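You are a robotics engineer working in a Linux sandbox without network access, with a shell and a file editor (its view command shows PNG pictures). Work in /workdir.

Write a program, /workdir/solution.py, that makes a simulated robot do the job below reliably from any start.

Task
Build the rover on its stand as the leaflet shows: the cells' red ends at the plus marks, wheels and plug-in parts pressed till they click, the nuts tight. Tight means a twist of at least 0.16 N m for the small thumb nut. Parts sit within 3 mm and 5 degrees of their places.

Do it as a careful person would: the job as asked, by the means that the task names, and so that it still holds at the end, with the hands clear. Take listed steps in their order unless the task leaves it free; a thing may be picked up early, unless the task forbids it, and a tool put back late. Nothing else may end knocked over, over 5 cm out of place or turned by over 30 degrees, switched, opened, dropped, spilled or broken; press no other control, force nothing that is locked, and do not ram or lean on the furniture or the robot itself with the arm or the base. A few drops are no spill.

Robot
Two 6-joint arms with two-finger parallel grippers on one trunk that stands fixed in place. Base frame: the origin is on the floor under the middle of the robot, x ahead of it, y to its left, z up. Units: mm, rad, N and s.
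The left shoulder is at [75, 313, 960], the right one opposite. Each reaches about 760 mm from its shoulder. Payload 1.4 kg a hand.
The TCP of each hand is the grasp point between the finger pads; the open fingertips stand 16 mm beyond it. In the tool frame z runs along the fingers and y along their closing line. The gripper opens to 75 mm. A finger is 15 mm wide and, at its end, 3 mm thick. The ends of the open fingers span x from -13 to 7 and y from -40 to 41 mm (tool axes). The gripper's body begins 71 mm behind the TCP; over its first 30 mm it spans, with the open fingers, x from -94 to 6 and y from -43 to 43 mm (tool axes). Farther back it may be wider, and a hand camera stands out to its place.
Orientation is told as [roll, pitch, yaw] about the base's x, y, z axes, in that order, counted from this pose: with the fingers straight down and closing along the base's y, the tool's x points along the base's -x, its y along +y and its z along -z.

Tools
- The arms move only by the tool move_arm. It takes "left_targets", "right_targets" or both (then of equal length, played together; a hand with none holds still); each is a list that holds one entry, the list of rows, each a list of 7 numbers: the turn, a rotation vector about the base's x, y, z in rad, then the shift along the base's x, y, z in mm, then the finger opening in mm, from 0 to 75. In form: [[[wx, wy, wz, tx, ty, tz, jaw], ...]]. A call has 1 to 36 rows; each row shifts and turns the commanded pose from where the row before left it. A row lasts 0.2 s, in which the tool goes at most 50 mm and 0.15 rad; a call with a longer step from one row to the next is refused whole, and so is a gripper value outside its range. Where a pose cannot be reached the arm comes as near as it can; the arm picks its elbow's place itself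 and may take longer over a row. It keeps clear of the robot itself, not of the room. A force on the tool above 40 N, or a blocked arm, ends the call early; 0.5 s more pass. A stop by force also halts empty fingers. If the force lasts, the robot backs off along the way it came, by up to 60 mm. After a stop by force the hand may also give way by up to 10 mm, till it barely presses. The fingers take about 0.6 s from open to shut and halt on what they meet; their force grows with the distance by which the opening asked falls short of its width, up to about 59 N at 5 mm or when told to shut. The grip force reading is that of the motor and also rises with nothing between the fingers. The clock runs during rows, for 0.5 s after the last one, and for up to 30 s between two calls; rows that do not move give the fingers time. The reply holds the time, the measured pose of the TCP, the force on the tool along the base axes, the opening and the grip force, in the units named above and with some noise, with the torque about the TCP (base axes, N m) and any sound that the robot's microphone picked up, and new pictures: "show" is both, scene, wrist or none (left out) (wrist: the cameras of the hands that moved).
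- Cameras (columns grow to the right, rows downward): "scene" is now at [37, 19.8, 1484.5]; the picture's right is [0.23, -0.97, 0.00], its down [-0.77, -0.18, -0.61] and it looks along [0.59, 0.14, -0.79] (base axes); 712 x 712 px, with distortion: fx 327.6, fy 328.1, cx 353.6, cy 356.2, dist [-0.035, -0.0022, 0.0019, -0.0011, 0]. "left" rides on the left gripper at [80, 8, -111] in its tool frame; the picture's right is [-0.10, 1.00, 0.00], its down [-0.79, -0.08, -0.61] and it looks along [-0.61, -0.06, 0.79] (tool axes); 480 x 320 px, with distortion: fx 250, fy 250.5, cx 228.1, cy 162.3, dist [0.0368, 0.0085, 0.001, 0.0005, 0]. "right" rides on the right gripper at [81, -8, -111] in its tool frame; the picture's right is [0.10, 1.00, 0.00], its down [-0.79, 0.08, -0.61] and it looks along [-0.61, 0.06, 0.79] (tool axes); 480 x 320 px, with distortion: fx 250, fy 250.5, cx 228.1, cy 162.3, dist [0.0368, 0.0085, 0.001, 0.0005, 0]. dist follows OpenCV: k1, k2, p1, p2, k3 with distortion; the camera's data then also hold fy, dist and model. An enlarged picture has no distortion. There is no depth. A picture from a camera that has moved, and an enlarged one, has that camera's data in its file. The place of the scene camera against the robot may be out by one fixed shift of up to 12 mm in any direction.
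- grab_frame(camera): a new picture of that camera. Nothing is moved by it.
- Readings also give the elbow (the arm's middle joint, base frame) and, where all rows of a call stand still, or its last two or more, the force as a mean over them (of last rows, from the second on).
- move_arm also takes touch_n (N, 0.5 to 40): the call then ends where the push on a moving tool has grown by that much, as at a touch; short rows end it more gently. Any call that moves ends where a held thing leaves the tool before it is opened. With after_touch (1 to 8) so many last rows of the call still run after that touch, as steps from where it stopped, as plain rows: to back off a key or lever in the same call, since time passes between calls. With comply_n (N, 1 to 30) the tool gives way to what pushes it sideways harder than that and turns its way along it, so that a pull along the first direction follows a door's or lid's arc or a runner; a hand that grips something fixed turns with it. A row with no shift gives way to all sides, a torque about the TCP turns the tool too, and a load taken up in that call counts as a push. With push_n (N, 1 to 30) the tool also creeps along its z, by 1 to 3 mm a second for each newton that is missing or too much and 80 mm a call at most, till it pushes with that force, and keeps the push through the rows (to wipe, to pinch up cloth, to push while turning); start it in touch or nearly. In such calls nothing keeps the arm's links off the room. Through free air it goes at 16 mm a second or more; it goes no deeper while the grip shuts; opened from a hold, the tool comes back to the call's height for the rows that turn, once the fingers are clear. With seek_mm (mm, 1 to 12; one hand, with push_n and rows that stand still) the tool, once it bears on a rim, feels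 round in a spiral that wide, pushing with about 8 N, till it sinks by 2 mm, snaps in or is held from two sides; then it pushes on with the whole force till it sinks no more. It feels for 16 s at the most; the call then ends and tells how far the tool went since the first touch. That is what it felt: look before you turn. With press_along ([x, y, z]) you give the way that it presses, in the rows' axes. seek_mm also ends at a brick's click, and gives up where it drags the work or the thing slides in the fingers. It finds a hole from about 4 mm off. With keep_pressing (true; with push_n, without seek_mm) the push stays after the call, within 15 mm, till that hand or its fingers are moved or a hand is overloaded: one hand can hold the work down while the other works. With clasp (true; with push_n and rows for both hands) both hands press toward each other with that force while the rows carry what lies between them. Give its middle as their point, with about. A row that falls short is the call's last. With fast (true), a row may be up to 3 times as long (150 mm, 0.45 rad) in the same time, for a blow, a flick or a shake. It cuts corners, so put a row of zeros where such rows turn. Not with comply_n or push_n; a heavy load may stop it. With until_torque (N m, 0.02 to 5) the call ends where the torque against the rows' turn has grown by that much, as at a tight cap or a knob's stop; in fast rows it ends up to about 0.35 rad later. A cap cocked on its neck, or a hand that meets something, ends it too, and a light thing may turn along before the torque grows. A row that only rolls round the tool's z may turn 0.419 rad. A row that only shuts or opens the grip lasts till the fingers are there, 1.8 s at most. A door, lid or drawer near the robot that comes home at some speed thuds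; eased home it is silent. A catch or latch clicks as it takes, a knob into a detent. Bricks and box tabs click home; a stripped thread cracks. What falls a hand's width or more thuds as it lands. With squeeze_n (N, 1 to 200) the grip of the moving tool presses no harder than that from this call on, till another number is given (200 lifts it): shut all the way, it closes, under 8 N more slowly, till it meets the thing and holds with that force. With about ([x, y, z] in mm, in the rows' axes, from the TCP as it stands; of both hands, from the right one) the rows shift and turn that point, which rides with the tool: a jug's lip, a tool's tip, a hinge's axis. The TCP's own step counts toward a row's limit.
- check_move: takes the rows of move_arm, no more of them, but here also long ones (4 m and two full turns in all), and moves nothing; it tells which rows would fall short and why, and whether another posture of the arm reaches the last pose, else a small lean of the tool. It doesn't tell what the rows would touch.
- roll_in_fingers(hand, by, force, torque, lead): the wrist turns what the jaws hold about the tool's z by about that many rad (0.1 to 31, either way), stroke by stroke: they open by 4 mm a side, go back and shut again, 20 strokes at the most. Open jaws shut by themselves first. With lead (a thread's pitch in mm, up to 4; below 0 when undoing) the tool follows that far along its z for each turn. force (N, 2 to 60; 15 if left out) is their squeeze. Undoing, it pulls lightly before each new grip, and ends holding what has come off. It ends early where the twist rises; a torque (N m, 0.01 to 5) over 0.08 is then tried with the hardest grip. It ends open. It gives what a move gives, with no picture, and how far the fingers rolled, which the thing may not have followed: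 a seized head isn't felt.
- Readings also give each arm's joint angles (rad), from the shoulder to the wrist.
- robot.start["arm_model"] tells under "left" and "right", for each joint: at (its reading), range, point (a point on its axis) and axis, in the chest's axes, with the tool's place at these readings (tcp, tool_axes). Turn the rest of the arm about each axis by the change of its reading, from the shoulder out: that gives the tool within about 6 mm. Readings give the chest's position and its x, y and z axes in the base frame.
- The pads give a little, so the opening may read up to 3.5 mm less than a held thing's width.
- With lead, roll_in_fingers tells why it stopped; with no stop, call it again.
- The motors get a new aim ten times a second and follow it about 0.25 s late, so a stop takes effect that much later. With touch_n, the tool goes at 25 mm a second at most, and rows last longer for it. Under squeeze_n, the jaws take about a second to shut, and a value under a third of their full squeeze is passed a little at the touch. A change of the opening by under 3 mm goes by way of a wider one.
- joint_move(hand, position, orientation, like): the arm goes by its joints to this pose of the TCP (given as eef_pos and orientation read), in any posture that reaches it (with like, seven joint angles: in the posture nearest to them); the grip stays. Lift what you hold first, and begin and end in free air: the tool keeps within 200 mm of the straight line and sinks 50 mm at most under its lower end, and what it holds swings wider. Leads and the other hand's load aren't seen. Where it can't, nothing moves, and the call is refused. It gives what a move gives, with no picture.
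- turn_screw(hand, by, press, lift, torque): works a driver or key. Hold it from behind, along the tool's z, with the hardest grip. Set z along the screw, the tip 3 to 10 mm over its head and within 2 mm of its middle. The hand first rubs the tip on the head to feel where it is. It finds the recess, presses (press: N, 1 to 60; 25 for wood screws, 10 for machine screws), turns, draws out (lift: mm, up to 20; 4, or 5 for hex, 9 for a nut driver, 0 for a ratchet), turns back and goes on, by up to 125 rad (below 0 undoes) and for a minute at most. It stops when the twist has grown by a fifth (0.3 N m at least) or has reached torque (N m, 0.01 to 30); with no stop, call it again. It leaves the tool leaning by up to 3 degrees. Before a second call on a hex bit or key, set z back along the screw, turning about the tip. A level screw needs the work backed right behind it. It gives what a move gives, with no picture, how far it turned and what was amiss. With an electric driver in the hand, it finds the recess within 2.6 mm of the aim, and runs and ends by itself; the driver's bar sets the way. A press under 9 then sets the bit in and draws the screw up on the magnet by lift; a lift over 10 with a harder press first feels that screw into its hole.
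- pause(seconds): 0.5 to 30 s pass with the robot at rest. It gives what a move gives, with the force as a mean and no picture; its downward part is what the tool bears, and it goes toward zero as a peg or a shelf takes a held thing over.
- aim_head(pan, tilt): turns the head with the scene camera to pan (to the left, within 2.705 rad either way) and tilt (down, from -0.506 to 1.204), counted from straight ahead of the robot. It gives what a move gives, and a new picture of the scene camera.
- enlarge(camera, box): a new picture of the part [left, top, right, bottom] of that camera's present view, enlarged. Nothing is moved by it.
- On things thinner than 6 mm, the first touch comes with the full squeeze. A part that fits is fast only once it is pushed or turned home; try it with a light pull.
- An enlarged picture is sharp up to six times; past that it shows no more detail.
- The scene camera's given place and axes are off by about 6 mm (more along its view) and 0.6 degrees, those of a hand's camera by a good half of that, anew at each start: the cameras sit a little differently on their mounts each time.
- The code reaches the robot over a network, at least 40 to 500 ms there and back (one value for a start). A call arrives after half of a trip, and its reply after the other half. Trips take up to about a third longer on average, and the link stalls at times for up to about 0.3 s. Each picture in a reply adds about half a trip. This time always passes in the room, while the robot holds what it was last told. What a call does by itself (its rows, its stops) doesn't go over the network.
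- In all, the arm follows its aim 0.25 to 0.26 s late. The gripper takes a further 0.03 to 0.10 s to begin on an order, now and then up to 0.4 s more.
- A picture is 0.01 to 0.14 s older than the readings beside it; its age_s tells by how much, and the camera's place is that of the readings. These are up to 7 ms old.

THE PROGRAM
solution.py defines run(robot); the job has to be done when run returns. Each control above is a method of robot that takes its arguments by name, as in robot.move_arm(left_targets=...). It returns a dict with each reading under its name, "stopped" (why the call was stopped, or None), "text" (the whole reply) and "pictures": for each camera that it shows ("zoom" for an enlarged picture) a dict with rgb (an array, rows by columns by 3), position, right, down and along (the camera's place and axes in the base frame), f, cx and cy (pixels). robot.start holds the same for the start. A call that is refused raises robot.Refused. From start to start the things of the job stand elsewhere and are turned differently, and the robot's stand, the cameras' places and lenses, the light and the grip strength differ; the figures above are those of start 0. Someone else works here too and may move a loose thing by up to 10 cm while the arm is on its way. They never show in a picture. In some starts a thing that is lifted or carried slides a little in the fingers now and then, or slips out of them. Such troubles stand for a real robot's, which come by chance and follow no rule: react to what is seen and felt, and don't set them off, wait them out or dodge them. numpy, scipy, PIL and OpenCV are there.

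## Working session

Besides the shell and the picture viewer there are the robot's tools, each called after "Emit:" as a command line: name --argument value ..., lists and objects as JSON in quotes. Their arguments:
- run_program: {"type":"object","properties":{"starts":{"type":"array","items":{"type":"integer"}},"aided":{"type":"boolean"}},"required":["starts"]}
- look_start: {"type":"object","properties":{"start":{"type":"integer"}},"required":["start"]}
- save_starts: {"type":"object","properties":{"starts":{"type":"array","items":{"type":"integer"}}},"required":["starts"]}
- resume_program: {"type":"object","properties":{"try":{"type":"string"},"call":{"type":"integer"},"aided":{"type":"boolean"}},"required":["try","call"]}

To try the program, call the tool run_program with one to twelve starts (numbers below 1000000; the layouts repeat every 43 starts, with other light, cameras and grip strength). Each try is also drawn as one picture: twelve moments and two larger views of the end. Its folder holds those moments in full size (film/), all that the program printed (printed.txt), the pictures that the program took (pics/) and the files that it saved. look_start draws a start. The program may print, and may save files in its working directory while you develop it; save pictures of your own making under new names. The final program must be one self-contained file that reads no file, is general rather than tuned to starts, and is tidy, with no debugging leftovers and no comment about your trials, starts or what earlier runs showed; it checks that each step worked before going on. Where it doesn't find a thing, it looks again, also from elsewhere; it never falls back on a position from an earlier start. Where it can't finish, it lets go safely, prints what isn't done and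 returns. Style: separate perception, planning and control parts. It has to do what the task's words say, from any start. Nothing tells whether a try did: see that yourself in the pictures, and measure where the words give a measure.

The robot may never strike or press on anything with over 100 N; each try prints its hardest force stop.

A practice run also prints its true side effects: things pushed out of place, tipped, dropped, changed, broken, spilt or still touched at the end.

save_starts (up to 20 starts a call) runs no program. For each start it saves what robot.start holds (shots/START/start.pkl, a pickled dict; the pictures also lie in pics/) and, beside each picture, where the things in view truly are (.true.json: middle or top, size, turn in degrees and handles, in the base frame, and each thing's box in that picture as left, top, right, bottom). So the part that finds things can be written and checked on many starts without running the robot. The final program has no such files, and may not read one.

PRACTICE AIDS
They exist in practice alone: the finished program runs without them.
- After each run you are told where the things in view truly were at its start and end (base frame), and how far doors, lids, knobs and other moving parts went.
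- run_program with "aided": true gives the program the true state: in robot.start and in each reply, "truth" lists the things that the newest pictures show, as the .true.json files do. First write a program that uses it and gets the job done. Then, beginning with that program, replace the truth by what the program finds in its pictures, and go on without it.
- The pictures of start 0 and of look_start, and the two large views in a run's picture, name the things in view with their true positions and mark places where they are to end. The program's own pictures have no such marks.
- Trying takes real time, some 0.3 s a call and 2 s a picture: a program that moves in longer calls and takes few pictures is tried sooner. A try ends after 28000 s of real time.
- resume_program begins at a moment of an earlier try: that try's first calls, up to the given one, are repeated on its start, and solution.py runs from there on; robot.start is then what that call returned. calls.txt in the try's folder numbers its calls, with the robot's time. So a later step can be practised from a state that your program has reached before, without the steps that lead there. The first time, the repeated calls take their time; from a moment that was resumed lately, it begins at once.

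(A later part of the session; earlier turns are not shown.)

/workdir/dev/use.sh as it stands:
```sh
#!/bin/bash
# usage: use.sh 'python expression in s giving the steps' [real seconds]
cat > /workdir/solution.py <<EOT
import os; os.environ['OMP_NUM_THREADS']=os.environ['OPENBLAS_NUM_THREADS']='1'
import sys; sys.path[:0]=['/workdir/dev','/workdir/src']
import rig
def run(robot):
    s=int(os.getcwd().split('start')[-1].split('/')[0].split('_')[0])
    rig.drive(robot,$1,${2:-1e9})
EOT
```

```bash
cd /workdir; cat src/b_models.py; cat src/head.txt; nproc; free -g; df -h /workdir | tail -1
```

```text
from a_geometry import *


# ======================================================================
# The kit and the hand: shapes, colours, ways to hold each part, and the leaflet's steps
# ======================================================================

RED, BLACK, WHITE, HOLE = (180, 62, 56), (60, 60, 59), (232, 230, 222), (32, 20, 18)
MAT, WOOD, STEEL, BRASS = (48, 84, 64), (160, 137, 101), (160, 158, 150), (180, 132, 38)
TEAL, PURPLE, GREEN, BLUE = (42, 150, 142), (109, 59, 159), (50, 130, 66), (52, 84, 165)
ORANGE, YELLOW, NYLON, PLUG = (225, 119, 42), (235, 185, 32), (204, 201, 191), (38, 38, 38)

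X, Y, Z = np.eye(3)
ALONG_Y, HALF_TURN = rot_x(-np.pi / 2), rot_z(np.pi)

CHASSIS_HEIGHT, BOARD_HEIGHT = 35.4, 10.0
POSTS = [(70, 0), (-16, 50), (-16, -50)]
POST_HEIGHT, DECK_LEVEL, DECK_THICKNESS = 39.5, 28.0, 5.0


def both_sides(solids):
    return solids + [Solid(s.points * [1, -1, 1], s.colour, s.plain, s.shiny) for s in solids]


def placed(solids, place=(0, 0, 0), axes=None):
    return [s.at(place, axes) for s in solids]


def keyed(half_x, half_y, cut):
    """A rectangle with the corner cut off that keys a plug."""
    return [(half_x, -half_y), (half_x, half_y), (cut - half_x, half_y), (-half_x, half_y - cut), (-half_x, -half_y)]


def chassis_solids():
    """The chassis on its stand; z is 0 on the plate, and the rover's nose points along -x."""
    plate = rounded([(94, -66), (94, 66), (-52, 66), (-102, 48), (-102, -48), (-52, -66)], 8)
    solids = [prism(plate, -5, 0, RED), box(-100, 98.5, -54, 54, -CHASSIS_HEIGHT, 8.6 - CHASSIS_HEIGHT, (50, 45, 45)),
              cylinder(10.2, 0, 0.05, HOLE).at((-65, 0, 0)), prism(keyed(4.25, 18.25, 3.3), 0, 0.05, HOLE).at((-90, 0, 0))]
    for x in (-80, 80):
        solids += both_sides(placed([cylinder(3.5, 0, 0.05, (70, 30, 28), 16),
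                                     cylinder(2, 0, 0.1, STEEL, 8, plain=True, shiny=True)], (x, 40, 0)))
    for x, y in POSTS:
        solids += placed([cylinder(2.85, 0, 30.2, (150, 45, 40), 12),
                          lathe([(2.85, 30.2), (2.85, 37.8), (2, POST_HEIGHT)], STEEL, 12, shiny=True)], (x, y, 0))
    cell_bay = [box(-9, 9, -32.2, 32.2, 0, 0.1, BLACK)] + both_sides(
        [box(-7.7, 7.7, 33.4, 36.3, 0, 13.8, BLACK), box(9.6, 12.2, 22.2, 27.7, 0, 9, BLACK),
         box(-12.2, -9.6, 22.2, 27.7, 0, 9, BLACK)])
    plus = [box(-4.7, 4.7, -1.1, 1.1, 0, 0.1, WHITE), box(-1.1, 1.1, -4.7, 4.7, 0, 0.1, WHITE)]
    solids += placed(cell_bay, (-32, 0, 0)) + placed(cell_bay, (3, 0, 0))
    solids += placed(plus, (-35, -44, 0)) + placed(plus, (8, -44, 0))
    motor_bay = [box(-12.4, 12.4, 9.4, 62, 0, 0.1, BLACK), box(-12.5, 12.5, 6.7, 9.4, 0, 10.8, BLACK)]
    for s in (1, -1):
        motor_bay += [box(13.2 * s, 15.7 * s, 12.2, 21.7, 0, 10.6, BLACK), box(13.2 * s, 15.7 * s, 50.3, 62.4, 0, 10.6, BLACK),
                      box(6 * s, 15.6 * s, 62.6, 65.1, 0, 10.7, BLACK)]
    return solids + placed(both_sides(motor_bay), (39, 0, 0))


class Kind:
    """A type of part.

    pinches: (point between the pads, closing direction, width, cost) for each way to hold it.
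    bites: (how far beyond the TCP that point lies, cost).
    axis: the axis about which it is round, if any. twins: further turns that map it onto itself.
    mark: the colour by which it is spotted. depth: how far it slides from first contact till it is home.
    push: the force in N with which it is first pressed, if it has to click.
    """

    def __init__(self, name, solids, pinches, mark, depth, push=0, axis=None, twins=(), bites=((11, 0), (13.5, 0.9))):
        self.name, self.shape, self.pinches, self.mark, self.bites = name, Shape(solids), pinches, mark, bites
        self.depth, self.push, self.axis, self.twins = depth, push, axis, [np.eye(3), *twins]
        self.middle = (self.shape.points.min(axis=0) + self.shape.points.max(axis=0)) / 2
        self.radius = np.linalg.norm(self.shape.points - self.middle, axis=1).max()


def upright_pinches(x, heights, closing, width, cost=0.0):
    """Pinches one over the other: the higher, the less sure."""
    return [((x, 0, z), closing, width, cost + 0.25 * k) for k, z in enumerate(heights)]


CELL = Kind(
    "cell", placed([cylinder(8.85, -16.8, 32.5, TEAL), cylinder(8.85, -32.3, -16.8, (195, 54, 46)),
                    cylinder(7.3, 32, 32.6, STEEL, shiny=True)], axes=ALONG_Y),
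    [((0, 0, 0), X, 18, 0), ((0, 11, 0), X, 18, 1.2), ((0, -11, 0), X, 18, 1.2), ((0, 0, 0), Y, 65, 2)],
    TEAL, 13.7, push=16, axis=Y, bites=((11, 0), (13, 0.5)))

MOTOR = Kind(
    "motor", [box(-12.5, 12.5, -22, 0, -12.5, 12.5, (170, 125, 35), shiny=True)] + placed(
        [cylinder(12.4, -51.8, -22, STEEL, shiny=True), cylinder(4.9, 0, 5.6, STEEL, 12, shiny=True),
         cylinder(2.5, 5.6, 16.4, STEEL, 12, shiny=True)], axes=ALONG_Y),
    [((0, -26, 0), X, 25, 0), ((0, -26, 3), X, 25, 0.3)]
    + [((0, -30, 0), rot_y(a) @ X, 25, 0.5) for a in np.radians([-36, -30, -24, -18, -10, 10, 18, 24, 30, 36])],
    BRASS, 11, twins=[rot_y(k * np.pi / 2) for k in (1, 2, 3)], bites=((11, 0), (13.5, 0.5)))

WHEEL = Kind(
    "wheel", placed([lathe([(26, -9), (27.9, -7), (27.9, 7), (26, 9)], (48, 48, 48), 40),
                     cylinder(21, -9.1, 9.1, YELLOW, 32)], axes=ALONG_Y),
    [((0, 0, 0), X, 56, 0), ((0, 3, 0), X, 56, 1), ((0, -3, 0), X, 56, 1), ((0, 0, 20), Y, 18, 2)],
    YELLOW, 11, push=10, axis=Y, twins=[HALF_TURN], bites=((5, 0), (11, 0.5)))

SPACER = Kind(
    "spacer", [cylinder(6.2, -13.95, 13.95, (135, 122, 100), shiny=True), cylinder(6.18, -14, 14, STEEL, shiny=True),
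               cylinder(3.3, -14.05, 14.05, (58, 55, 48), 16)],
    upright_pinches(0, (5, 8), X, 12) + [((3, 0, 0), Z, 28, 0.5)], STEEL, POST_HEIGHT, axis=Z, twins=[rot_x(np.pi)],
    bites=((9, 0), (11.5, 0.1), (14, 0.8)))

NUT = Kind(
    "nut", [cylinder(11.1, -6.5, 6.5, BRASS, shiny=True), cylinder(3.3, -6.55, 6.55, (60, 40, 15), 16)],
    upright_pinches(0, (1.5, 3, 4.5), X, 22.5) + [((4, 0, 0), Z, 13, 2)], BRASS, POST_HEIGHT - DECK_LEVEL - DECK_THICKNESS,
    axis=Z, twins=[rot_x(np.pi)])

DECK = Kind(
    "deck", [prism(rounded([(84, -62), (84, 62), (-44, 62), (-44, -62)], 8), 0, DECK_THICKNESS, NYLON),
             prism(keyed(16.5, 21.6, 7), 5, 15, PLUG).at((20.2, 0, 0)), prism(keyed(8.5, 12.6, 6.4), 5, 15, PLUG).at((-28.7, 0, 0)),
             cylinder(9.45, 5, 15, PLUG).at((62.2, -41, 0))]
    + [cylinder(3.3, -0.05, 5.05, (58, 55, 48), 16).at((x, y, 0)) for x, y in POSTS],
    upright_pinches(20.2, (12.5, 14), Y, 43.2) + upright_pinches(20.2, (12.5, 14), X, 33, 0.1)
    + upright_pinches(-26.5, (12.5, 14), Y, 25.2, 1.5),
    NYLON, POST_HEIGHT - DECK_LEVEL)

LINE_SENSOR = Kind(
    "line sensor", [prism(keyed(4, 18, 3.3), 0, 9.5, PLUG), box(-6.9, 6.9, -22.9, 22.9, 9.5, 20.2, PURPLE)]
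    + [box(1.6, 4.9, y - 1.65, y + 1.65, 20.2, 20.3, WHITE) for y in (-16, -8, 0, 8, 16)],
    upright_pinches(0, (16.5, 18), X, 14) + upright_pinches(0, (16.5, 18), Y, 46, 0.2)
    + [((x, 0, z), Y, 46, 1) for x in (-3.5, 3.5) for z in (12, 17)] + [((0, 0, 12), X, 14, 1)], PURPLE, 9.5, push=14)

CASTER = Kind(
    "caster", [lathe([(4, 0), (6, 2), (7.3, 4.5)], STEEL, 16, plain=True, shiny=True), cylinder(10, 4.5, 14.5, NYLON, shiny=True),
               lathe([(13.4, 14.5), (13.4, 25.5), (12.7, 26.2)], NYLON, 32, shiny=True)],
    upright_pinches(0, (23, 24.5), X, 27) + [((0, 0, 13.1), Z, 26.2, 1.5)], NYLON, 14.5, push=13, axis=Z)

MODULE = Kind(
    "control module", [prism(keyed(13, 18, 4.5), 0, 7.2, PLUG), box(-16.9, 16.9, -21.9, 21.9, 7.2, 16.5, GREEN),
                       box(-3.9, 10, -2.8, 11.1, 16.5, 17.7, BLACK), box(-5.3, 11.6, -4.3, 12.5, 16.5, 16.8, STEEL, shiny=True),
                       box(6.7, 15.6, -15.9, -7.9, 16.5, 19.3, STEEL, shiny=True),
                       box(-3.9, 0.2, -13.9, -9.9, 16.5, 18.4, (195, 54, 46))],
    upright_pinches(0, (13.5, 15), Y, 44) + upright_pinches(0, (13.5, 15), X, 34, 0.1) + [((0, 0, 10), Y, 44, 1)],
    GREEN, 7.2, push=16)

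RANGER = Kind(
    "distance sensor", [prism(keyed(5, 10, 3.3), 0, 7.2, PLUG), box(-8.9, 8.9, -12.7, 12.7, 7.2, 14.4, BLUE),
                        box(3.1, 6, -21.8, 21.8, 15, 34.7, BLUE)]
    + both_sides(placed([cylinder(7.9, -7.85, 3.1, STEEL, shiny=True), cylinder(6.25, -7.95, -7.85, PLUG)],
                        (0, 12.5, 25.4), rot_y(np.pi / 2))),
    upright_pinches(2.5, (23, 27), Y, 43.6) + [((-1, 0, 25.4), Y, 43.6, 1)], BLUE, 7.2, push=16)

BEACON = Kind(
    "beacon", [cylinder(6.5, 0, 7, PLUG), cylinder(10.4, 7, 11.8, PLUG),
               lathe([(10.45, 11.8), (10.45, 23.8), (9.7, 26.4), (7.8, 28.3), (5.2, 29)], ORANGE)],
    upright_pinches(0, (17, 20), X, 21) + [((0, 0, 14.5), Z, 29, 1.5)], ORANGE, 7, push=16, axis=Z)


class Seat:
    """Where a part belongs, in the chassis's frame, and the direction from which it comes."""

    def __init__(self, name, kind, place, axes=None, entry=Z):
        self.name, self.kind, self.pose, self.entry = name, kind, pose(place, axes), entry


ON_DECK = DECK_LEVEL + 7.8
POST_NAMES = ("rear", "left", "right")
STEPS = [
    Seat("rear cell", CELL, (3, 0, 9)), Seat("front cell", CELL, (-32, 0, 9)),
    Seat("line sensor", LINE_SENSOR, (-90, 0, -9.5)), Seat("caster", CASTER, (-65, 0, -14.5)),
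    Seat("left motor", MOTOR, (39, 62, 12.5)), Seat("right motor", MOTOR, (39, -62, 12.5), HALF_TURN),
    Seat("left wheel", WHEEL, (39, 76.6, 12.5), entry=Y), Seat("right wheel", WHEEL, (39, -76.6, 12.5), HALF_TURN, -Y),
    *[Seat(name + " spacer", SPACER, (x, y, 14)) for name, (x, y) in zip(POST_NAMES, POSTS)],
    Seat("deck", DECK, (0, 0, DECK_LEVEL)),
    *[Seat(name + " nut", NUT, (x, y, DECK_LEVEL + DECK_THICKNESS + 6.5)) for name, (x, y) in zip(POST_NAMES, POSTS)],
    Seat("beacon", BEACON, (62.2, -41, ON_DECK)), Seat("distance sensor", RANGER, (-28.7, 0, ON_DECK)),
    Seat("control module", MODULE, (20.2, 0, ON_DECK))]


class Tray:
    """A wooden board with nests for parts; z is 0 on its top. side is +1 left of the chassis."""

    def __init__(self, side, bounds, fittings, nests):
        self.side, self.bounds = side, bounds
        self.nests = [(kind, pose(place, axes)) for kind, place, axes in nests]
        rims = [rim.at((*at[:2, 3], 0), at[:3, :3]) for kind, at in self.nests for rim in NEST_RIMS.get(kind, [])]
        self.shape = Shape([box(*bounds, -BOARD_HEIGHT, 0, WOOD)] + fittings + rims)


def rim(x0, x1, y0, y1, height):
    return box(x0, x1, y0, y1, 0, height, (140, 115, 85), plain=True)


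NEST_RIMS = {
    CELL: both_sides([rim(9.5, 15, 22, 28, 6), rim(-15, -9.5, 22, 28, 6)]),
    MOTOR: [rim(s * 13.2, s * 19, y0, y1, 8) for s in (1, -1) for y0, y1 in ((-50, -40), (-12, 3))],
    WHEEL: both_sides([rim(-17, 17, 9.5, 12.5, 8)]) + [rim(s * 20, s * 26, -9, 9, 8) for s in (1, -1)],
    LINE_SENSOR: [rim(-7.5, 7.5, -21.5, 21.5, 6)], MODULE: [rim(-17, 17, -22, 22, 5)],
    RANGER: [rim(-9, 9, -13, 13, 5)], BEACON: [rim(-7.5, 7.5, -7.5, 7.5, 5)]}

TRAYS = [
    Tray(+1, (-255, 44.3, -60, 179.7),
         placed([cylinder(14.9, 0, 16.7, (175, 152, 113)), cylinder(10.8, 16.7, 16.75, (85, 68, 45))], (-215.2, -5, 0))
         + [cylinder(2.2, 0, 8, STEEL, 8, plain=True, shiny=True).at((0, y, 0)) for y in (0, 60, 120)],
         [(CELL, (-219, 119.6, 9), None), (CELL, (-164, 119.6, 9), None), (LINE_SENSOR, (-155, -5, 0), None),
          (MOTOR, (-85, 31.9, 12.5), None), (WHEEL, (-81.2, 130.1, 28), None)]),
    Tray(-1, (-104.8, 194.6, -144.8, 94.8), [],
         [(NUT, (0, y, 6.5), None) for y in (-60, 0, 60)]
         + [(MODULE, (57, 50, 0), None), (RANGER, (115, 50, 0), None), (BEACON, (167, 50, 0), None),
            (DECK, (91.8, -73.1, 12), None), (MOTOR, (-70, 13.2, 12.5), HALF_TURN), (WHEEL, (-53.8, -95.1, 28), HALF_TURN)])]

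CHASSIS = Shape(chassis_solids())

# A finger's cross-sections in the tool frame: z, its span in x, and its span in y beyond half the opening.
FINGER_SECTIONS = np.array([(16, -5, 4.7, 0.3, 2.2), (14.3, -6.1, 6.3, -0.15, 2.45), (-13.35, -32.5, 6.3, 0.9, 7.5),
                            (-40.6, -57.2, 5.65, 3.2, 19.6), (-53.8, -86, 6.3, 3.3, 24.3), (-68, -88, 6.4, 3.9, 24.3)])
PINCH_POINT = np.array([0, 0, 11.0])
WIDEST_JAW = 75.0


def finger_shape(side):
    rings = [[(x, side * y, z) for x in (x0, x1) for y in (y0, y1)] for z, x0, x1, y0, y1 in FINGER_SECTIONS]
    return Shape([Solid(a + b, (52, 52, 54)) for a, b in zip(rings, rings[1:])])


FINGERS = {side: finger_shape(side) for side in (1, -1)}
PALM = Shape([box(-94, 6, -43, 43, -100, -68, None, plain=True)])

# The plate that carries the robot's arms, in the base frame.
PLATE_FRONT, PLATE_SIDE, PLATE_BOTTOM, PLATE_TOP = 153.0, 438.0, 800.0, 878.0
PLATE = Shape([box(-100, PLATE_FRONT, -PLATE_SIDE, PLATE_SIDE, PLATE_TOP - 60, PLATE_TOP, None, plain=True)])
"""Builds the line-following rover on its stand, step by step as the leaflet shows.

Perception fits the edges of the kit's known shapes to the pictures of the head's and the hands' cameras, and learns from
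the same fits where each hand truly is. Planning picks the hand, the grasp and the way for each part from a map of the
bench. Control plays these moves and checks each one by sight, feel or sound before it goes on.
"""
2
               total        used        free      shared  buff/cache   available
Mem:               3           0           3           0           0           3
Swap:              0           0           0
/dev/vda        252G  2.0G   80G   3% /
```

```bash
cd /workdir; dev/use.sh 'range(18)' 8400; cat solution.py; rm -rf tmp/src_021; cp -r src tmp/src_021
```

```text
import os; os.environ['OMP_NUM_THREADS']=os.environ['OPENBLAS_NUM_THREADS']='1'
import sys; sys.path[:0]=['/workdir/dev','/workdir/src']
import rig
def run(robot):
    s=int(os.getcwd().split('start')[-1].split('/')[0].split('_')[0])
    rig.drive(robot,range(18),8400)
```

Emit:
run_program --starts '[1,4,0,3,5,10,11,13,6,9,12,14]'

```text
start 1: the program ran to its end; ended at 927 s after 653 calls; force stops 0; side effects: none; picture: runs/021_start1/film.png
truly, at the start (base frame, mm): gear motor middle [378.0, 194.0, 762.0], turned -92.0 degrees; gear motor middle [222.0, -132.0, 762.0], turned -89.0 degrees; spacer middle [504.0, 308.0, 764.0], turned 8.0 degrees; spacer middle [335.0, 310.0, 764.0], turned -83.0 degrees; spacer middle [383.0, 269.0, 764.0], turned 7.0 degrees; rover deck middle [404.0, -236.0, 769.0], turned -90.0 degrees; rover cell middle [247.0, 302.0, 759.0], turned -91.0 degrees; rover cell middle [302.0, 301.0, 759.0], turned -91.0 degrees; ball caster middle [209.0, 134.0, 763.0], turned -45.0 degrees; drive wheel middle [384.0, 309.0, 778.0], turned 179.0 degrees; drive wheel middle [238.0, -258.0, 778.0], turned 180.0 degrees; small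 thumb nut middle [292.0, -103.0, 756.0], turned -90.0 degrees; small thumb nut middle [292.0, -163.0, 756.0], turned -90.0 degrees; small thumb nut middle [292.0, -223.0, 756.0], turned -90.0 degrees; control module middle [349.0, -113.0, 760.0], turned -90.0 degrees; distance sensor middle [407.0, -113.0, 767.0], turned -90.0 degrees
truly, at the end (base frame, mm): gear motor middle [378.0, 194.0, 762.0], turned -91.0 degrees; gear motor middle [222.0, -132.0, 762.0], turned -89.0 degrees; spacer middle [504.0, 308.0, 764.0], turned 8.0 degrees; spacer middle [335.0, 310.0, 764.0], turned -83.0 degrees; spacer middle [383.0, 269.0, 764.0], turned 7.0 degrees; rover deck middle [404.0, -236.0, 769.0], turned -90.0 degrees; rover cell middle [335.0, 25.0, 784.0], turned -91.0 degrees; rover cell middle [370.0, 25.0, 784.0], turned -90.0 degrees; line sensor middle [277.0, 25.0, 776.0], turned -90.0 degrees; drive wheel middle [384.0, 309.0, 778.0], turned 179.0 degrees; drive wheel middle [238.0, -258.0, 778.0], turned 180.0 degrees; small thumb nut middle [292.0, -103.0, 756.0], turned -90.0 degrees; small thumb nut middle [292.0, -163.0, 756.0], turned -90.0 degrees; small thumb nut middle [292.0, -223.0, 756.0], turned -90.0 degrees; control module middle [349.0, -113.0, 760.0], turned -90.0 degrees; distance sensor middle [407.0, -113.0, 767.0], turned -90.0 degrees
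failed caster

start 4: the program ran to its end; ended at 1776 s after 997 calls; force stops 0; side effects: none; picture: runs/021_start4/film.png
truly, at the start (base frame, mm): gear motor middle [465.0, 115.0, 762.0], turned -91.0 degrees; gear motor middle [303.0, -235.0, 762.0], turned -90.0 degrees; spacer middle [529.0, 193.0, 764.0], turned -163.0 degrees; spacer middle [611.0, 219.0, 754.0], turned 125.0 degrees; spacer middle [565.0, 216.0, 764.0], turned -173.0 degrees; rover deck middle [481.0, -345.0, 769.0], turned -92.0 degrees; rover cell middle [331.0, 220.0, 759.0], turned -90.0 degrees; rover cell middle [386.0, 220.0, 759.0], turned -90.0 degrees; ball caster middle [610.0, -42.0, 753.0], turned 102.0 degrees; line sensor middle [279.0, 222.0, 755.0], turned 174.0 degrees; drive wheel middle [469.0, 230.0, 778.0], turned -180.0 degrees; drive wheel middle [315.0, -361.0, 778.0], turned 178.0 degrees; small thumb nut middle [374.0, -208.0, 756.0], turned -92.0 degrees; small thumb nut middle [372.0, -268.0, 756.0], turned -92.0 degrees; small thumb nut middle [370.0, -328.0, 756.0], turned -92.0 degrees; control module middle [267.0, -430.0, 751.0], turned -155.0 degrees
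truly, at the end (base frame, mm): gear motor middle [506.0, -30.0, 788.0], turned 91.0 degrees; gear motor middle [507.0, -119.0, 788.0], turned 91.0 degrees; spacer middle [452.0, -125.0, 789.0], turned -56.0 degrees; spacer middle [537.0, -75.0, 789.0], turned 76.0 degrees; spacer middle [452.0, -25.0, 789.0], turned -65.0 degrees; rover deck middle [488.0, -75.0, 810.0], turned -90.0 degrees; rover cell middle [436.0, -75.0, 784.0], turned -90.0 degrees; rover cell middle [471.0, -75.0, 784.0], turned -90.0 degrees; ball caster middle [403.0, -75.0, 773.0], turned 136.0 degrees; line sensor middle [378.0, -75.0, 776.0], turned -90.0 degrees; drive wheel middle [506.0, 2.0, 787.0], turned -180.0 degrees; drive wheel middle [507.0, -152.0, 787.0], turned 178.0 degrees; small thumb nut middle [538.0, -75.0, 814.0], turned 38.0 degrees; small thumb nut middle [452.0, -25.0, 814.0], turned 19.0 degrees; small thumb nut middle [452.0, -125.0, 814.0], turned -156.0 degrees; control module middle [488.0, -75.0, 821.0], turned -90.0 degrees

start 0: the program ran to its end; ended at 1725 s after 1141 calls; force stops 2, the hardest at 40 N; side effects: none; picture: runs/021_start0/film.png
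truly, at the start (base frame, mm): gear motor middle [578.0, 241.0, 762.0], turned -92.0 degrees; gear motor middle [430.0, -94.0, 762.0], turned -89.0 degrees; spacer middle [539.0, 327.0, 764.0], turned 66.0 degrees; spacer middle [617.0, 326.0, 764.0], turned -12.0 degrees; spacer middle [390.0, 364.0, 746.0], turned -93.0 degrees; rover deck middle [612.0, -198.0, 769.0], turned -90.0 degrees; rover cell middle [446.0, 350.0, 759.0], turned -91.0 degrees; rover cell middle [501.0, 348.0, 759.0], turned -91.0 degrees; ball caster middle [378.0, 35.0, 753.0], turned 147.0 degrees; line sensor middle [507.0, 223.0, 760.0], turned -91.0 degrees; drive wheel middle [584.0, 357.0, 778.0], turned 179.0 degrees; drive wheel middle [446.0, -220.0, 778.0], turned -180.0 degrees; small thumb nut middle [500.0, -65.0, 756.0], turned -90.0 degrees; small thumb nut middle [500.0, -125.0, 756.0], turned -90.0 degrees; small thumb nut middle [500.0, -185.0, 756.0], turned -90.0 degrees; control module middle [557.0, -75.0, 760.0], turned -90.0 degrees
truly, at the end (base frame, mm): gear motor middle [606.0, 31.0, 788.0], turned 90.0 degrees; spacer middle [551.0, 25.0, 789.0], turned 76.0 degrees; rover deck middle [587.0, 75.0, 810.0], turned -90.0 degrees; rover cell middle [535.0, 75.0, 784.0], turned -90.0 degrees; ball caster middle [502.0, 75.0, 773.0], turned -92.0 degrees; line sensor middle [477.0, 75.0, 776.0], turned -90.0 degrees; drive wheel middle [606.0, 152.0, 787.0], turned 179.0 degrees; drive wheel middle [606.0, -2.0, 787.0], turned 1.0 degrees; small thumb nut middle [637.0, 75.0, 814.0], turned 102.0 degrees; small thumb nut middle [551.0, 125.0, 814.0], turned -30.0 degrees; small thumb nut middle [551.0, 25.0, 814.0], turned -160.0 degrees; control module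 middle [587.0, 75.0, 821.0], turned -90.0 degrees; distance sensor middle [538.0, 75.0, 829.0], turned -89.0 degrees; beacon middle [629.0, 34.0, 826.0], turned -80.0 degrees; orange t-shirt middle [570.0, -397.0, 792.0]; folded orange t-shirt middle [580.0, -403.0, 771.0], turned -89.0 degrees

start 3: the program ran to its end; ended at 1795 s after 892 calls; force stops 0; side effects: none; picture: runs/021_start3/film.png
truly, at the start (base frame, mm): gear motor middle [415.0, 165.0, 762.0], turned -91.0 degrees; gear motor middle [254.0, -188.0, 762.0], turned -88.0 degrees; spacer middle [555.0, 282.0, 754.0], turned -91.0 degrees; spacer middle [472.0, 277.0, 764.0], turned -118.0 degrees; spacer middle [500.0, 150.0, 764.0], turned -90.0 degrees; rover deck middle [438.0, -289.0, 769.0], turned -89.0 degrees; rover cell middle [281.0, 270.0, 759.0], turned -90.0 degrees; rover cell middle [336.0, 270.0, 759.0], turned -90.0 degrees; ball caster middle [232.0, 122.0, 753.0], turned 17.0 degrees; line sensor middle [345.0, 145.0, 760.0], turned -90.0 degrees; drive wheel middle [419.0, 280.0, 778.0], turned -180.0 degrees; drive wheel middle [272.0, -313.0, 778.0], turned -179.0 degrees; small thumb nut middle [324.0, -157.0, 756.0], turned -89.0 degrees; small thumb nut middle [325.0, -217.0, 756.0], turned -89.0 degrees; small thumb nut middle [326.0, -277.0, 756.0], turned -89.0 degrees; control module middle [381.0, -167.0, 760.0], turned -89.0 degrees
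truly, at the end (base frame, mm): gear motor middle [456.0, -69.0, 788.0], turned 90.0 degrees; spacer middle [407.0, -82.0, 789.0], turned -140.0 degrees; rover deck middle [436.0, -24.0, 810.0], turned -90.0 degrees; rover cell middle [385.0, -25.0, 784.0], turned -90.0 degrees; ball caster middle [352.0, -25.0, 773.0], turned 8.0 degrees; line sensor middle [327.0, -25.0, 776.0], turned -90.0 degrees; drive wheel middle [456.0, 52.0, 787.0], turned 176.0 degrees; drive wheel middle [456.0, -102.0, 787.0], turned 176.0 degrees; small thumb nut middle [487.0, -25.0, 814.0], turned -173.0 degrees; small thumb nut middle [401.0, 25.0, 814.0], turned -116.0 degrees; small thumb nut middle [401.0, -75.0, 814.0], turned 176.0 degrees; control module middle [436.0, -24.0, 821.0], turned -90.0 degrees; distance sensor middle [387.0, -24.0, 829.0], turned -90.0 degrees; beacon middle [478.0, -66.0, 826.0], turned -160.0 degrees; orange t-shirt middle [421.0, -497.0, 793.0]; folded orange t-shirt middle [430.0, -503.0, 771.0], turned -89.0 degrees

start 5: the program ran to its end; ended at 1368 s after 793 calls; force stops 0; side effects: none; picture: runs/021_start5/film.png
truly, at the start (base frame, mm): gear motor middle [399.0, 101.0, 762.0], turned -93.0 degrees; gear motor middle [312.0, -241.0, 762.0], turned -85.0 degrees; spacer middle [480.0, 195.0, 764.0], turned -127.0 degrees; spacer middle [425.0, 181.0, 764.0], turned 12.0 degrees; spacer middle [599.0, 199.0, 754.0], turned 112.0 degrees; rover deck middle [499.0, -335.0, 769.0], turned -87.0 degrees; rover cell middle [272.0, 214.0, 759.0], turned -93.0 degrees; rover cell middle [327.0, 211.0, 759.0], turned -93.0 degrees; ball caster middle [519.0, 47.0, 763.0], turned 106.0 degrees; line sensor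 middle [328.0, 86.0, 760.0], turned -93.0 degrees; drive wheel middle [409.0, 216.0, 778.0], turned 177.0 degrees; drive wheel middle [335.0, -366.0, 778.0], turned -177.0 degrees; small thumb nut middle [380.0, -208.0, 756.0], turned -87.0 degrees; small thumb nut middle [383.0, -268.0, 756.0], turned -87.0 degrees; small thumb nut middle [387.0, -328.0, 756.0], turned -87.0 degrees; control module middle [438.0, -215.0, 760.0], turned -87.0 degrees
truly, at the end (base frame, mm): gear motor middle [456.0, -120.0, 788.0], turned 90.0 degrees; spacer middle [401.0, -126.0, 789.0], turned -165.0 degrees; rover deck middle [438.0, -75.0, 810.0], turned -90.0 degrees; rover cell middle [385.0, -75.0, 784.0], turned -90.0 degrees; ball caster middle [352.0, -75.0, 773.0], turned 136.0 degrees; line sensor middle [327.0, -75.0, 776.0], turned -90.0 degrees; drive wheel middle [456.0, 2.0, 787.0], turned 177.0 degrees; drive wheel middle [456.0, -152.0, 787.0], turned 179.0 degrees; small thumb nut middle [487.0, -75.0, 814.0], turned -147.0 degrees; small thumb nut middle [401.0, -25.0, 814.0], turned -142.0 degrees; small thumb nut middle [401.0, -125.0, 814.0], turned 81.0 degrees; control module middle [438.0, -75.0, 821.0], turned -90.0 degrees; distance sensor middle [389.0, -75.0, 829.0], turned -90.0 degrees; beacon middle [480.0, -116.0, 826.0], turned -20.0 degrees; orange t-shirt middle [421.0, -547.0, 793.0]; folded orange t-shirt middle [430.0, -553.0, 771.0], turned -89.0 degrees

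start 10: the program ran to its end; ended at 1819 s after 1009 calls; force stops 0; side effects: none; picture: runs/021_start10/film.png
truly, at the start (base frame, mm): gear motor middle [515.0, 165.0, 762.0], turned -91.0 degrees; gear motor middle [419.0, -185.0, 762.0], turned -90.0 degrees; spacer middle [326.0, 340.0, 754.0], turned 118.0 degrees; spacer middle [576.0, 249.0, 764.0], turned -35.0 degrees; rover deck middle [598.0, -293.0, 769.0], turned -92.0 degrees; rover cell middle [381.0, 270.0, 759.0], turned -90.0 degrees; rover cell middle [436.0, 270.0, 759.0], turned -90.0 degrees; ball caster middle [663.0, 159.0, 752.0], turned 79.0 degrees; line sensor middle [445.0, 145.0, 760.0], turned -90.0 degrees; drive wheel middle [519.0, 280.0, 778.0], turned -180.0 degrees; drive wheel middle [432.0, -311.0, 778.0], turned 178.0 degrees; small thumb nut middle [490.0, -157.0, 756.0], turned -92.0 degrees; small thumb nut middle [488.0, -217.0, 756.0], turned -92.0 degrees; small thumb nut middle [487.0, -277.0, 756.0], turned -92.0 degrees; control module middle [547.0, -169.0, 760.0], turned -92.0 degrees; distance sensor middle [605.0, -170.0, 767.0], turned -92.0 degrees
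truly, at the end (base frame, mm): gear motor middle [556.0, -69.0, 788.0], turned 90.0 degrees; spacer middle [501.0, -75.0, 789.0], turned 51.0 degrees; rover deck middle [537.0, -25.0, 810.0], turned -90.0 degrees; rover cell middle [485.0, -25.0, 784.0], turned -90.0 degrees; ball caster middle [452.0, -25.0, 773.0], turned 86.0 degrees; line sensor middle [427.0, -25.0, 776.0], turned -90.0 degrees; drive wheel middle [556.0, 52.0, 787.0], turned 180.0 degrees; drive wheel middle [556.0, -102.0, 787.0], turned 178.0 degrees; small thumb nut middle [587.0, -25.0, 814.0], turned -44.0 degrees; small thumb nut middle [501.0, 25.0, 814.0], turned 18.0 degrees; small thumb nut middle [501.0, -75.0, 814.0], turned -104.0 degrees; control module middle [537.0, -25.0, 821.0], turned -90.0 degrees; distance sensor middle [488.0, -25.0, 829.0], turned -90.0 degrees; beacon middle [579.0, -66.0, 826.0], turned 160.0 degrees; orange t-shirt middle [521.0, -496.0, 793.0]; folded orange t-shirt middle [530.0, -503.0, 771.0], turned -89.0 degrees

start 11: the program ran to its end; ended at 2605 s after 1264 calls; force stops 0; side effects: none; picture: runs/021_start11/film.png
truly, at the start (base frame, mm): gear motor middle [396.0, 254.0, 762.0], turned -92.0 degrees; gear motor middle [282.0, -81.0, 762.0], turned -87.0 degrees; spacer middle [543.0, 353.0, 746.0], turned -93.0 degrees; spacer middle [482.0, 298.0, 764.0], turned -91.0 degrees; spacer middle [407.0, 332.0, 764.0], turned -168.0 degrees; rover deck middle [466.0, -181.0, 769.0], turned -89.0 degrees; rover cell middle [264.0, 362.0, 759.0], turned -91.0 degrees; rover cell middle [319.0, 361.0, 759.0], turned -91.0 degrees; ball caster middle [279.0, 67.0, 753.0], turned 120.0 degrees; line sensor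 middle [325.0, 236.0, 760.0], turned -91.0 degrees; drive wheel middle [402.0, 369.0, 778.0], turned 179.0 degrees; drive wheel middle [300.0, -206.0, 778.0], turned -179.0 degrees; small thumb nut middle [351.0, -50.0, 756.0], turned -89.0 degrees; small thumb nut middle [352.0, -110.0, 756.0], turned -89.0 degrees; small thumb nut middle [353.0, -170.0, 756.0], turned -89.0 degrees; control module middle [408.0, -59.0, 760.0], turned -89.0 degrees
truly, at the end (base frame, mm): rover deck middle [438.0, 75.0, 810.0], turned -90.0 degrees; rover cell middle [385.0, 75.0, 784.0], turned -90.0 degrees; ball caster middle [352.0, 75.0, 773.0], turned -110.0 degrees; line sensor middle [327.0, 75.0, 776.0], turned -90.0 degrees; drive wheel middle [456.0, 152.0, 787.0], turned 177.0 degrees; drive wheel middle [456.0, -2.0, 787.0], turned 177.0 degrees; small thumb nut middle [487.0, 75.0, 814.0], turned 176.0 degrees; small thumb nut middle [401.0, 125.0, 814.0], turned 128.0 degrees; small thumb nut middle [401.0, 25.0, 814.0], turned 51.0 degrees; control module middle [438.0, 75.0, 821.0], turned -89.0 degrees; distance sensor middle [389.0, 74.0, 829.0], turned -90.0 degrees; beacon middle [480.0, 34.0, 826.0], turned -79.0 degrees; orange t-shirt middle [420.0, -397.0, 793.0]; folded orange t-shirt middle [430.0, -403.0, 771.0], turned -89.0 degrees; parts board middle [377.0, 299.0, 753.0], turned -91.0 degrees; folded orange t-shirt middle [438.0, -398.0, 750.0], turned -91.0 degrees

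start 13: the program ran to its end; ended at 1350 s after 850 calls; force stops 0; side effects: none; picture: runs/021_start13/film.png
truly, at the start (base frame, mm): gear motor middle [525.0, 101.0, 762.0], turned -91.0 degrees; gear motor middle [384.0, -243.0, 762.0], turned -85.0 degrees; spacer middle [612.0, 206.0, 764.0], turned -91.0 degrees; spacer middle [511.0, 184.0, 764.0], turned 31.0 degrees; spacer middle [693.0, 195.0, 754.0], turned -172.0 degrees; rover deck middle [572.0, -335.0, 769.0], turned -87.0 degrees; rover cell middle [393.0, 208.0, 759.0], turned -91.0 degrees; rover cell middle [448.0, 208.0, 759.0], turned -91.0 degrees; ball caster middle [312.0, 195.0, 753.0], turned 41.0 degrees; line sensor middle [455.0, 83.0, 760.0], turned -91.0 degrees; drive wheel middle [531.0, 217.0, 778.0], turned 179.0 degrees; drive wheel middle [408.0, -367.0, 778.0], turned -177.0 degrees; small thumb nut middle [452.0, -209.0, 756.0], turned -87.0 degrees; small thumb nut middle [456.0, -269.0, 756.0], turned -87.0 degrees; small thumb nut middle [460.0, -329.0, 756.0], turned -87.0 degrees; control module middle [510.0, -216.0, 760.0], turned -87.0 degrees
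truly, at the end (base frame, mm): gear motor middle [556.0, -119.0, 788.0], turned 90.0 degrees; spacer middle [501.0, -125.0, 789.0], turned -132.0 degrees; spacer middle [501.0, -25.0, 789.0], turned 37.0 degrees; rover deck middle [537.0, -75.0, 810.0], turned -90.0 degrees; rover cell middle [485.0, -75.0, 784.0], turned -90.0 degrees; rover cell middle [520.0, -75.0, 784.0], turned -90.0 degrees; ball caster middle [452.0, -75.0, 773.0], turned 139.0 degrees; line sensor middle [427.0, -75.0, 776.0], turned -90.0 degrees; drive wheel middle [556.0, 2.0, 787.0], turned 2.0 degrees; drive wheel middle [556.0, -152.0, 787.0], turned 60.0 degrees; small thumb nut middle [587.0, -75.0, 814.0], turned 29.0 degrees; small thumb nut middle [501.0, -25.0, 814.0], turned 133.0 degrees; small thumb nut middle [501.0, -125.0, 814.0], turned 149.0 degrees; control module middle [537.0, -75.0, 821.0], turned -90.0 degrees; distance sensor middle [488.0, -75.0, 829.0], turned -90.0 degrees; beacon middle [579.0, -116.0, 826.0], turned -80.0 degrees

start 6: the program ran to its end; ended at 1940 s after 1015 calls; force stops 0; side effects: none; picture: runs/021_start6/film.png
truly, at the start (base frame, mm): gear motor middle [515.0, 215.0, 762.0], turned -91.0 degrees; gear motor middle [373.0, -127.0, 762.0], turned -90.0 degrees; spacer middle [616.0, 298.0, 764.0], turned -109.0 degrees; spacer middle [660.0, 313.0, 746.0], turned -137.0 degrees; spacer middle [600.0, 200.0, 764.0], turned -90.0 degrees; rover deck middle [552.0, -235.0, 769.0], turned -91.0 degrees; rover cell middle [381.0, 320.0, 759.0], turned -90.0 degrees; rover cell middle [436.0, 320.0, 759.0], turned -90.0 degrees; ball caster middle [492.0, 121.0, 752.0], turned -18.0 degrees; line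 sensor middle [445.0, 195.0, 760.0], turned -90.0 degrees; drive wheel middle [519.0, 330.0, 778.0], turned -180.0 degrees; drive wheel middle [386.0, -253.0, 778.0], turned 179.0 degrees; small thumb nut middle [444.0, -99.0, 756.0], turned -91.0 degrees; small thumb nut middle [442.0, -159.0, 756.0], turned -91.0 degrees; small thumb nut middle [441.0, -219.0, 756.0], turned -91.0 degrees; control module middle [500.0, -111.0, 760.0], turned -91.0 degrees
truly, at the end (base frame, mm): gear motor middle [555.0, -19.0, 788.0], turned 0.0 degrees; spacer middle [500.0, -25.0, 789.0], turned -145.0 degrees; rover deck middle [536.0, 25.0, 810.0], turned -90.0 degrees; rover cell middle [485.0, 25.0, 784.0], turned -90.0 degrees; ball caster middle [452.0, 25.0, 773.0], turned 46.0 degrees; line sensor middle [427.0, 25.0, 776.0], turned -90.0 degrees; drive wheel middle [556.0, 102.0, 787.0], turned 178.0 degrees; drive wheel middle [555.0, -52.0, 787.0], turned 0.0 degrees; small thumb nut middle [501.0, 75.0, 814.0], turned -112.0 degrees; small thumb nut middle [587.0, 25.0, 814.0], turned 44.0 degrees; small thumb nut middle [500.0, -25.0, 814.0], turned 52.0 degrees; control module middle [536.0, 26.0, 821.0], turned -90.0 degrees; distance sensor middle [487.0, 26.0, 829.0], turned -90.0 degrees; beacon middle [578.0, -16.0, 826.0], turned -90.0 degrees; orange t-shirt middle [521.0, -446.0, 793.0]; folded orange t-shirt middle [530.0, -453.0, 771.0], turned -89.0 degrees

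start 9: the program ran to its end; ended at 1890 s after 900 calls; force stops 0; side effects: none; picture: runs/021_start9/film.png
truly, at the start (base frame, mm): gear motor middle [515.0, 164.0, 762.0], turned -90.0 degrees; gear motor middle [349.0, -191.0, 762.0], turned -89.0 degrees; spacer middle [676.0, 279.0, 754.0], turned 19.0 degrees; spacer middle [527.0, 242.0, 764.0], turned 61.0 degrees; spacer middle [639.0, 275.0, 764.0], turned -122.0 degrees; rover deck middle [530.0, -296.0, 769.0], turned -90.0 degrees; rover cell middle [381.0, 270.0, 759.0], turned -90.0 degrees; rover cell middle [436.0, 270.0, 759.0], turned -90.0 degrees; ball caster middle [596.0, 108.0, 763.0], turned -84.0 degrees; line sensor middle [445.0, 145.0, 760.0], turned -90.0 degrees; drive wheel middle [519.0, 280.0, 778.0], turned -180.0 degrees; drive wheel middle [364.0, -317.0, 778.0], turned 180.0 degrees; small thumb nut middle [419.0, -162.0, 756.0], turned -90.0 degrees; small thumb nut middle [419.0, -222.0, 756.0], turned -90.0 degrees; small thumb nut middle [419.0, -282.0, 756.0], turned -90.0 degrees; control module middle [476.0, -173.0, 760.0], turned -90.0 degrees
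truly, at the end (base frame, mm): gear motor middle [556.0, -69.0, 788.0], turned 91.0 degrees; spacer middle [501.0, -74.0, 789.0], turned -42.0 degrees; rover deck middle [537.0, -24.0, 810.0], turned -90.0 degrees; rover cell middle [485.0, -25.0, 784.0], turned -90.0 degrees; ball caster middle [452.0, -25.0, 773.0], turned -86.0 degrees; line sensor middle [427.0, -25.0, 776.0], turned -90.0 degrees; drive wheel middle [556.0, 53.0, 787.0], turned 177.0 degrees; drive wheel middle [556.0, -102.0, 787.0], turned 178.0 degrees; small thumb nut middle [587.0, -25.0, 814.0], turned 99.0 degrees; small thumb nut middle [501.0, 25.0, 814.0], turned 78.0 degrees; small thumb nut middle [501.0, -75.0, 814.0], turned 53.0 degrees; control module middle [537.0, -24.0, 821.0], turned -90.0 degrees; distance sensor middle [488.0, -25.0, 829.0], turned -90.0 degrees; beacon middle [579.0, -65.0, 826.0], turned 150.0 degrees; orange t-shirt middle [520.0, -496.0, 792.0]; folded orange t-shirt middle [530.0, -503.0, 771.0], turned -89.0 degrees

start 12: the program ran to its end; ended at 2833 s after 1243 calls; force stops 0; side effects: none; picture: runs/021_start12/film.png
truly, at the start (base frame, mm): gear motor middle [510.0, 211.0, 762.0], turned -91.0 degrees; gear motor middle [383.0, -136.0, 762.0], turned -86.0 degrees; spacer middle [646.0, 330.0, 754.0], turned 110.0 degrees; spacer middle [660.0, 296.0, 754.0], turned -51.0 degrees; spacer middle [698.0, 301.0, 754.0], turned 74.0 degrees; rover deck middle [569.0, -232.0, 769.0], turned -88.0 degrees; rover cell middle [375.0, 315.0, 759.0], turned -89.0 degrees; rover cell middle [430.0, 316.0, 759.0], turned -89.0 degrees; ball caster middle [375.0, 249.0, 763.0], turned 94.0 degrees; line sensor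 middle [440.0, 191.0, 760.0], turned -89.0 degrees; drive wheel middle [513.0, 327.0, 778.0], turned -179.0 degrees; drive wheel middle [404.0, -260.0, 778.0], turned -178.0 degrees; small thumb nut middle [452.0, -103.0, 756.0], turned -88.0 degrees; small thumb nut middle [454.0, -163.0, 756.0], turned -88.0 degrees; small thumb nut middle [457.0, -223.0, 756.0], turned -88.0 degrees; control module middle [509.0, -111.0, 760.0], turned -88.0 degrees
truly, at the end (base frame, mm): gear motor middle [555.0, -21.0, 788.0], turned 90.0 degrees; spacer middle [500.0, -25.0, 789.0], turned 29.0 degrees; rover deck middle [536.0, 24.0, 810.0], turned -90.0 degrees; rover cell middle [484.0, 24.0, 784.0], turned -91.0 degrees; ball caster middle [451.0, 25.0, 773.0], turned -147.0 degrees; line sensor middle [426.0, 25.0, 776.0], turned -91.0 degrees; drive wheel middle [556.0, 101.0, 787.0], turned 176.0 degrees; drive wheel middle [554.0, -53.0, 787.0], turned 176.0 degrees; small thumb nut middle [586.0, 24.0, 814.0], turned 82.0 degrees; small thumb nut middle [501.0, 74.0, 814.0], turned 57.0 degrees; small thumb nut middle [500.0, -26.0, 814.0], turned -94.0 degrees; control module middle [536.0, 25.0, 822.0], turned -90.0 degrees; distance sensor middle [487.0, 24.0, 829.0], turned -90.0 degrees; beacon middle [578.0, -17.0, 826.0], turned -78.0 degrees; orange t-shirt middle [520.0, -447.0, 793.0]; folded orange t-shirt middle [530.0, -453.0, 771.0], turned -89.0 degrees

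start 14: the program ran to its end; ended at 1615 s after 883 calls; force stops 0; side effects: none; picture: runs/021_start14/film.png
truly, at the start (base frame, mm): gear motor middle [415.0, 115.0, 762.0], turned -91.0 degrees; gear motor middle [304.0, -231.0, 762.0], turned -90.0 degrees; spacer middle [560.0, 206.0, 754.0], turned 42.0 degrees; spacer middle [484.0, 222.0, 764.0], turned -168.0 degrees; spacer middle [500.0, 100.0, 764.0], turned -90.0 degrees; rover deck middle [484.0, -338.0, 769.0], turned -91.0 degrees; rover cell middle [281.0, 220.0, 759.0], turned -90.0 degrees; rover cell middle [336.0, 220.0, 759.0], turned -90.0 degrees; ball caster middle [305.0, 144.0, 763.0], turned -113.0 degrees; line sensor middle [345.0, 95.0, 760.0], turned -90.0 degrees; drive wheel middle [419.0, 230.0, 778.0], turned -180.0 degrees; drive wheel middle [318.0, -356.0, 778.0], turned 179.0 degrees; small thumb nut middle [375.0, -203.0, 756.0], turned -91.0 degrees; small thumb nut middle [374.0, -263.0, 756.0], turned -91.0 degrees; small thumb nut middle [372.0, -323.0, 756.0], turned -91.0 degrees; control module middle [432.0, -214.0, 760.0], turned -91.0 degrees
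truly, at the end (base frame, mm): gear motor middle [456.0, -120.0, 788.0], turned 90.0 degrees; spacer middle [401.0, -125.0, 789.0], turned 144.0 degrees; rover deck middle [437.0, -75.0, 810.0], turned -90.0 degrees; rover cell middle [385.0, -75.0, 784.0], turned -91.0 degrees; ball caster middle [352.0, -75.0, 773.0], turned -153.0 degrees; line sensor middle [327.0, -75.0, 776.0], turned -90.0 degrees; drive wheel middle [456.0, 2.0, 787.0], turned 178.0 degrees; drive wheel middle [455.0, -152.0, 787.0], turned 177.0 degrees; small thumb nut middle [487.0, -75.0, 814.0], turned -174.0 degrees; small thumb nut middle [401.0, -25.0, 814.0], turned -128.0 degrees; small thumb nut middle [401.0, -125.0, 814.0], turned -83.0 degrees; control module middle [437.0, -75.0, 822.0], turned -90.0 degrees; distance sensor middle [388.0, -75.0, 829.0], turned -91.0 degrees; beacon middle [479.0, -116.0, 826.0], turned -80.0 degrees; orange t-shirt middle [421.0, -547.0, 793.0]; folded orange t-shirt middle [430.0, -553.0, 771.0], turned -89.0 degrees
```

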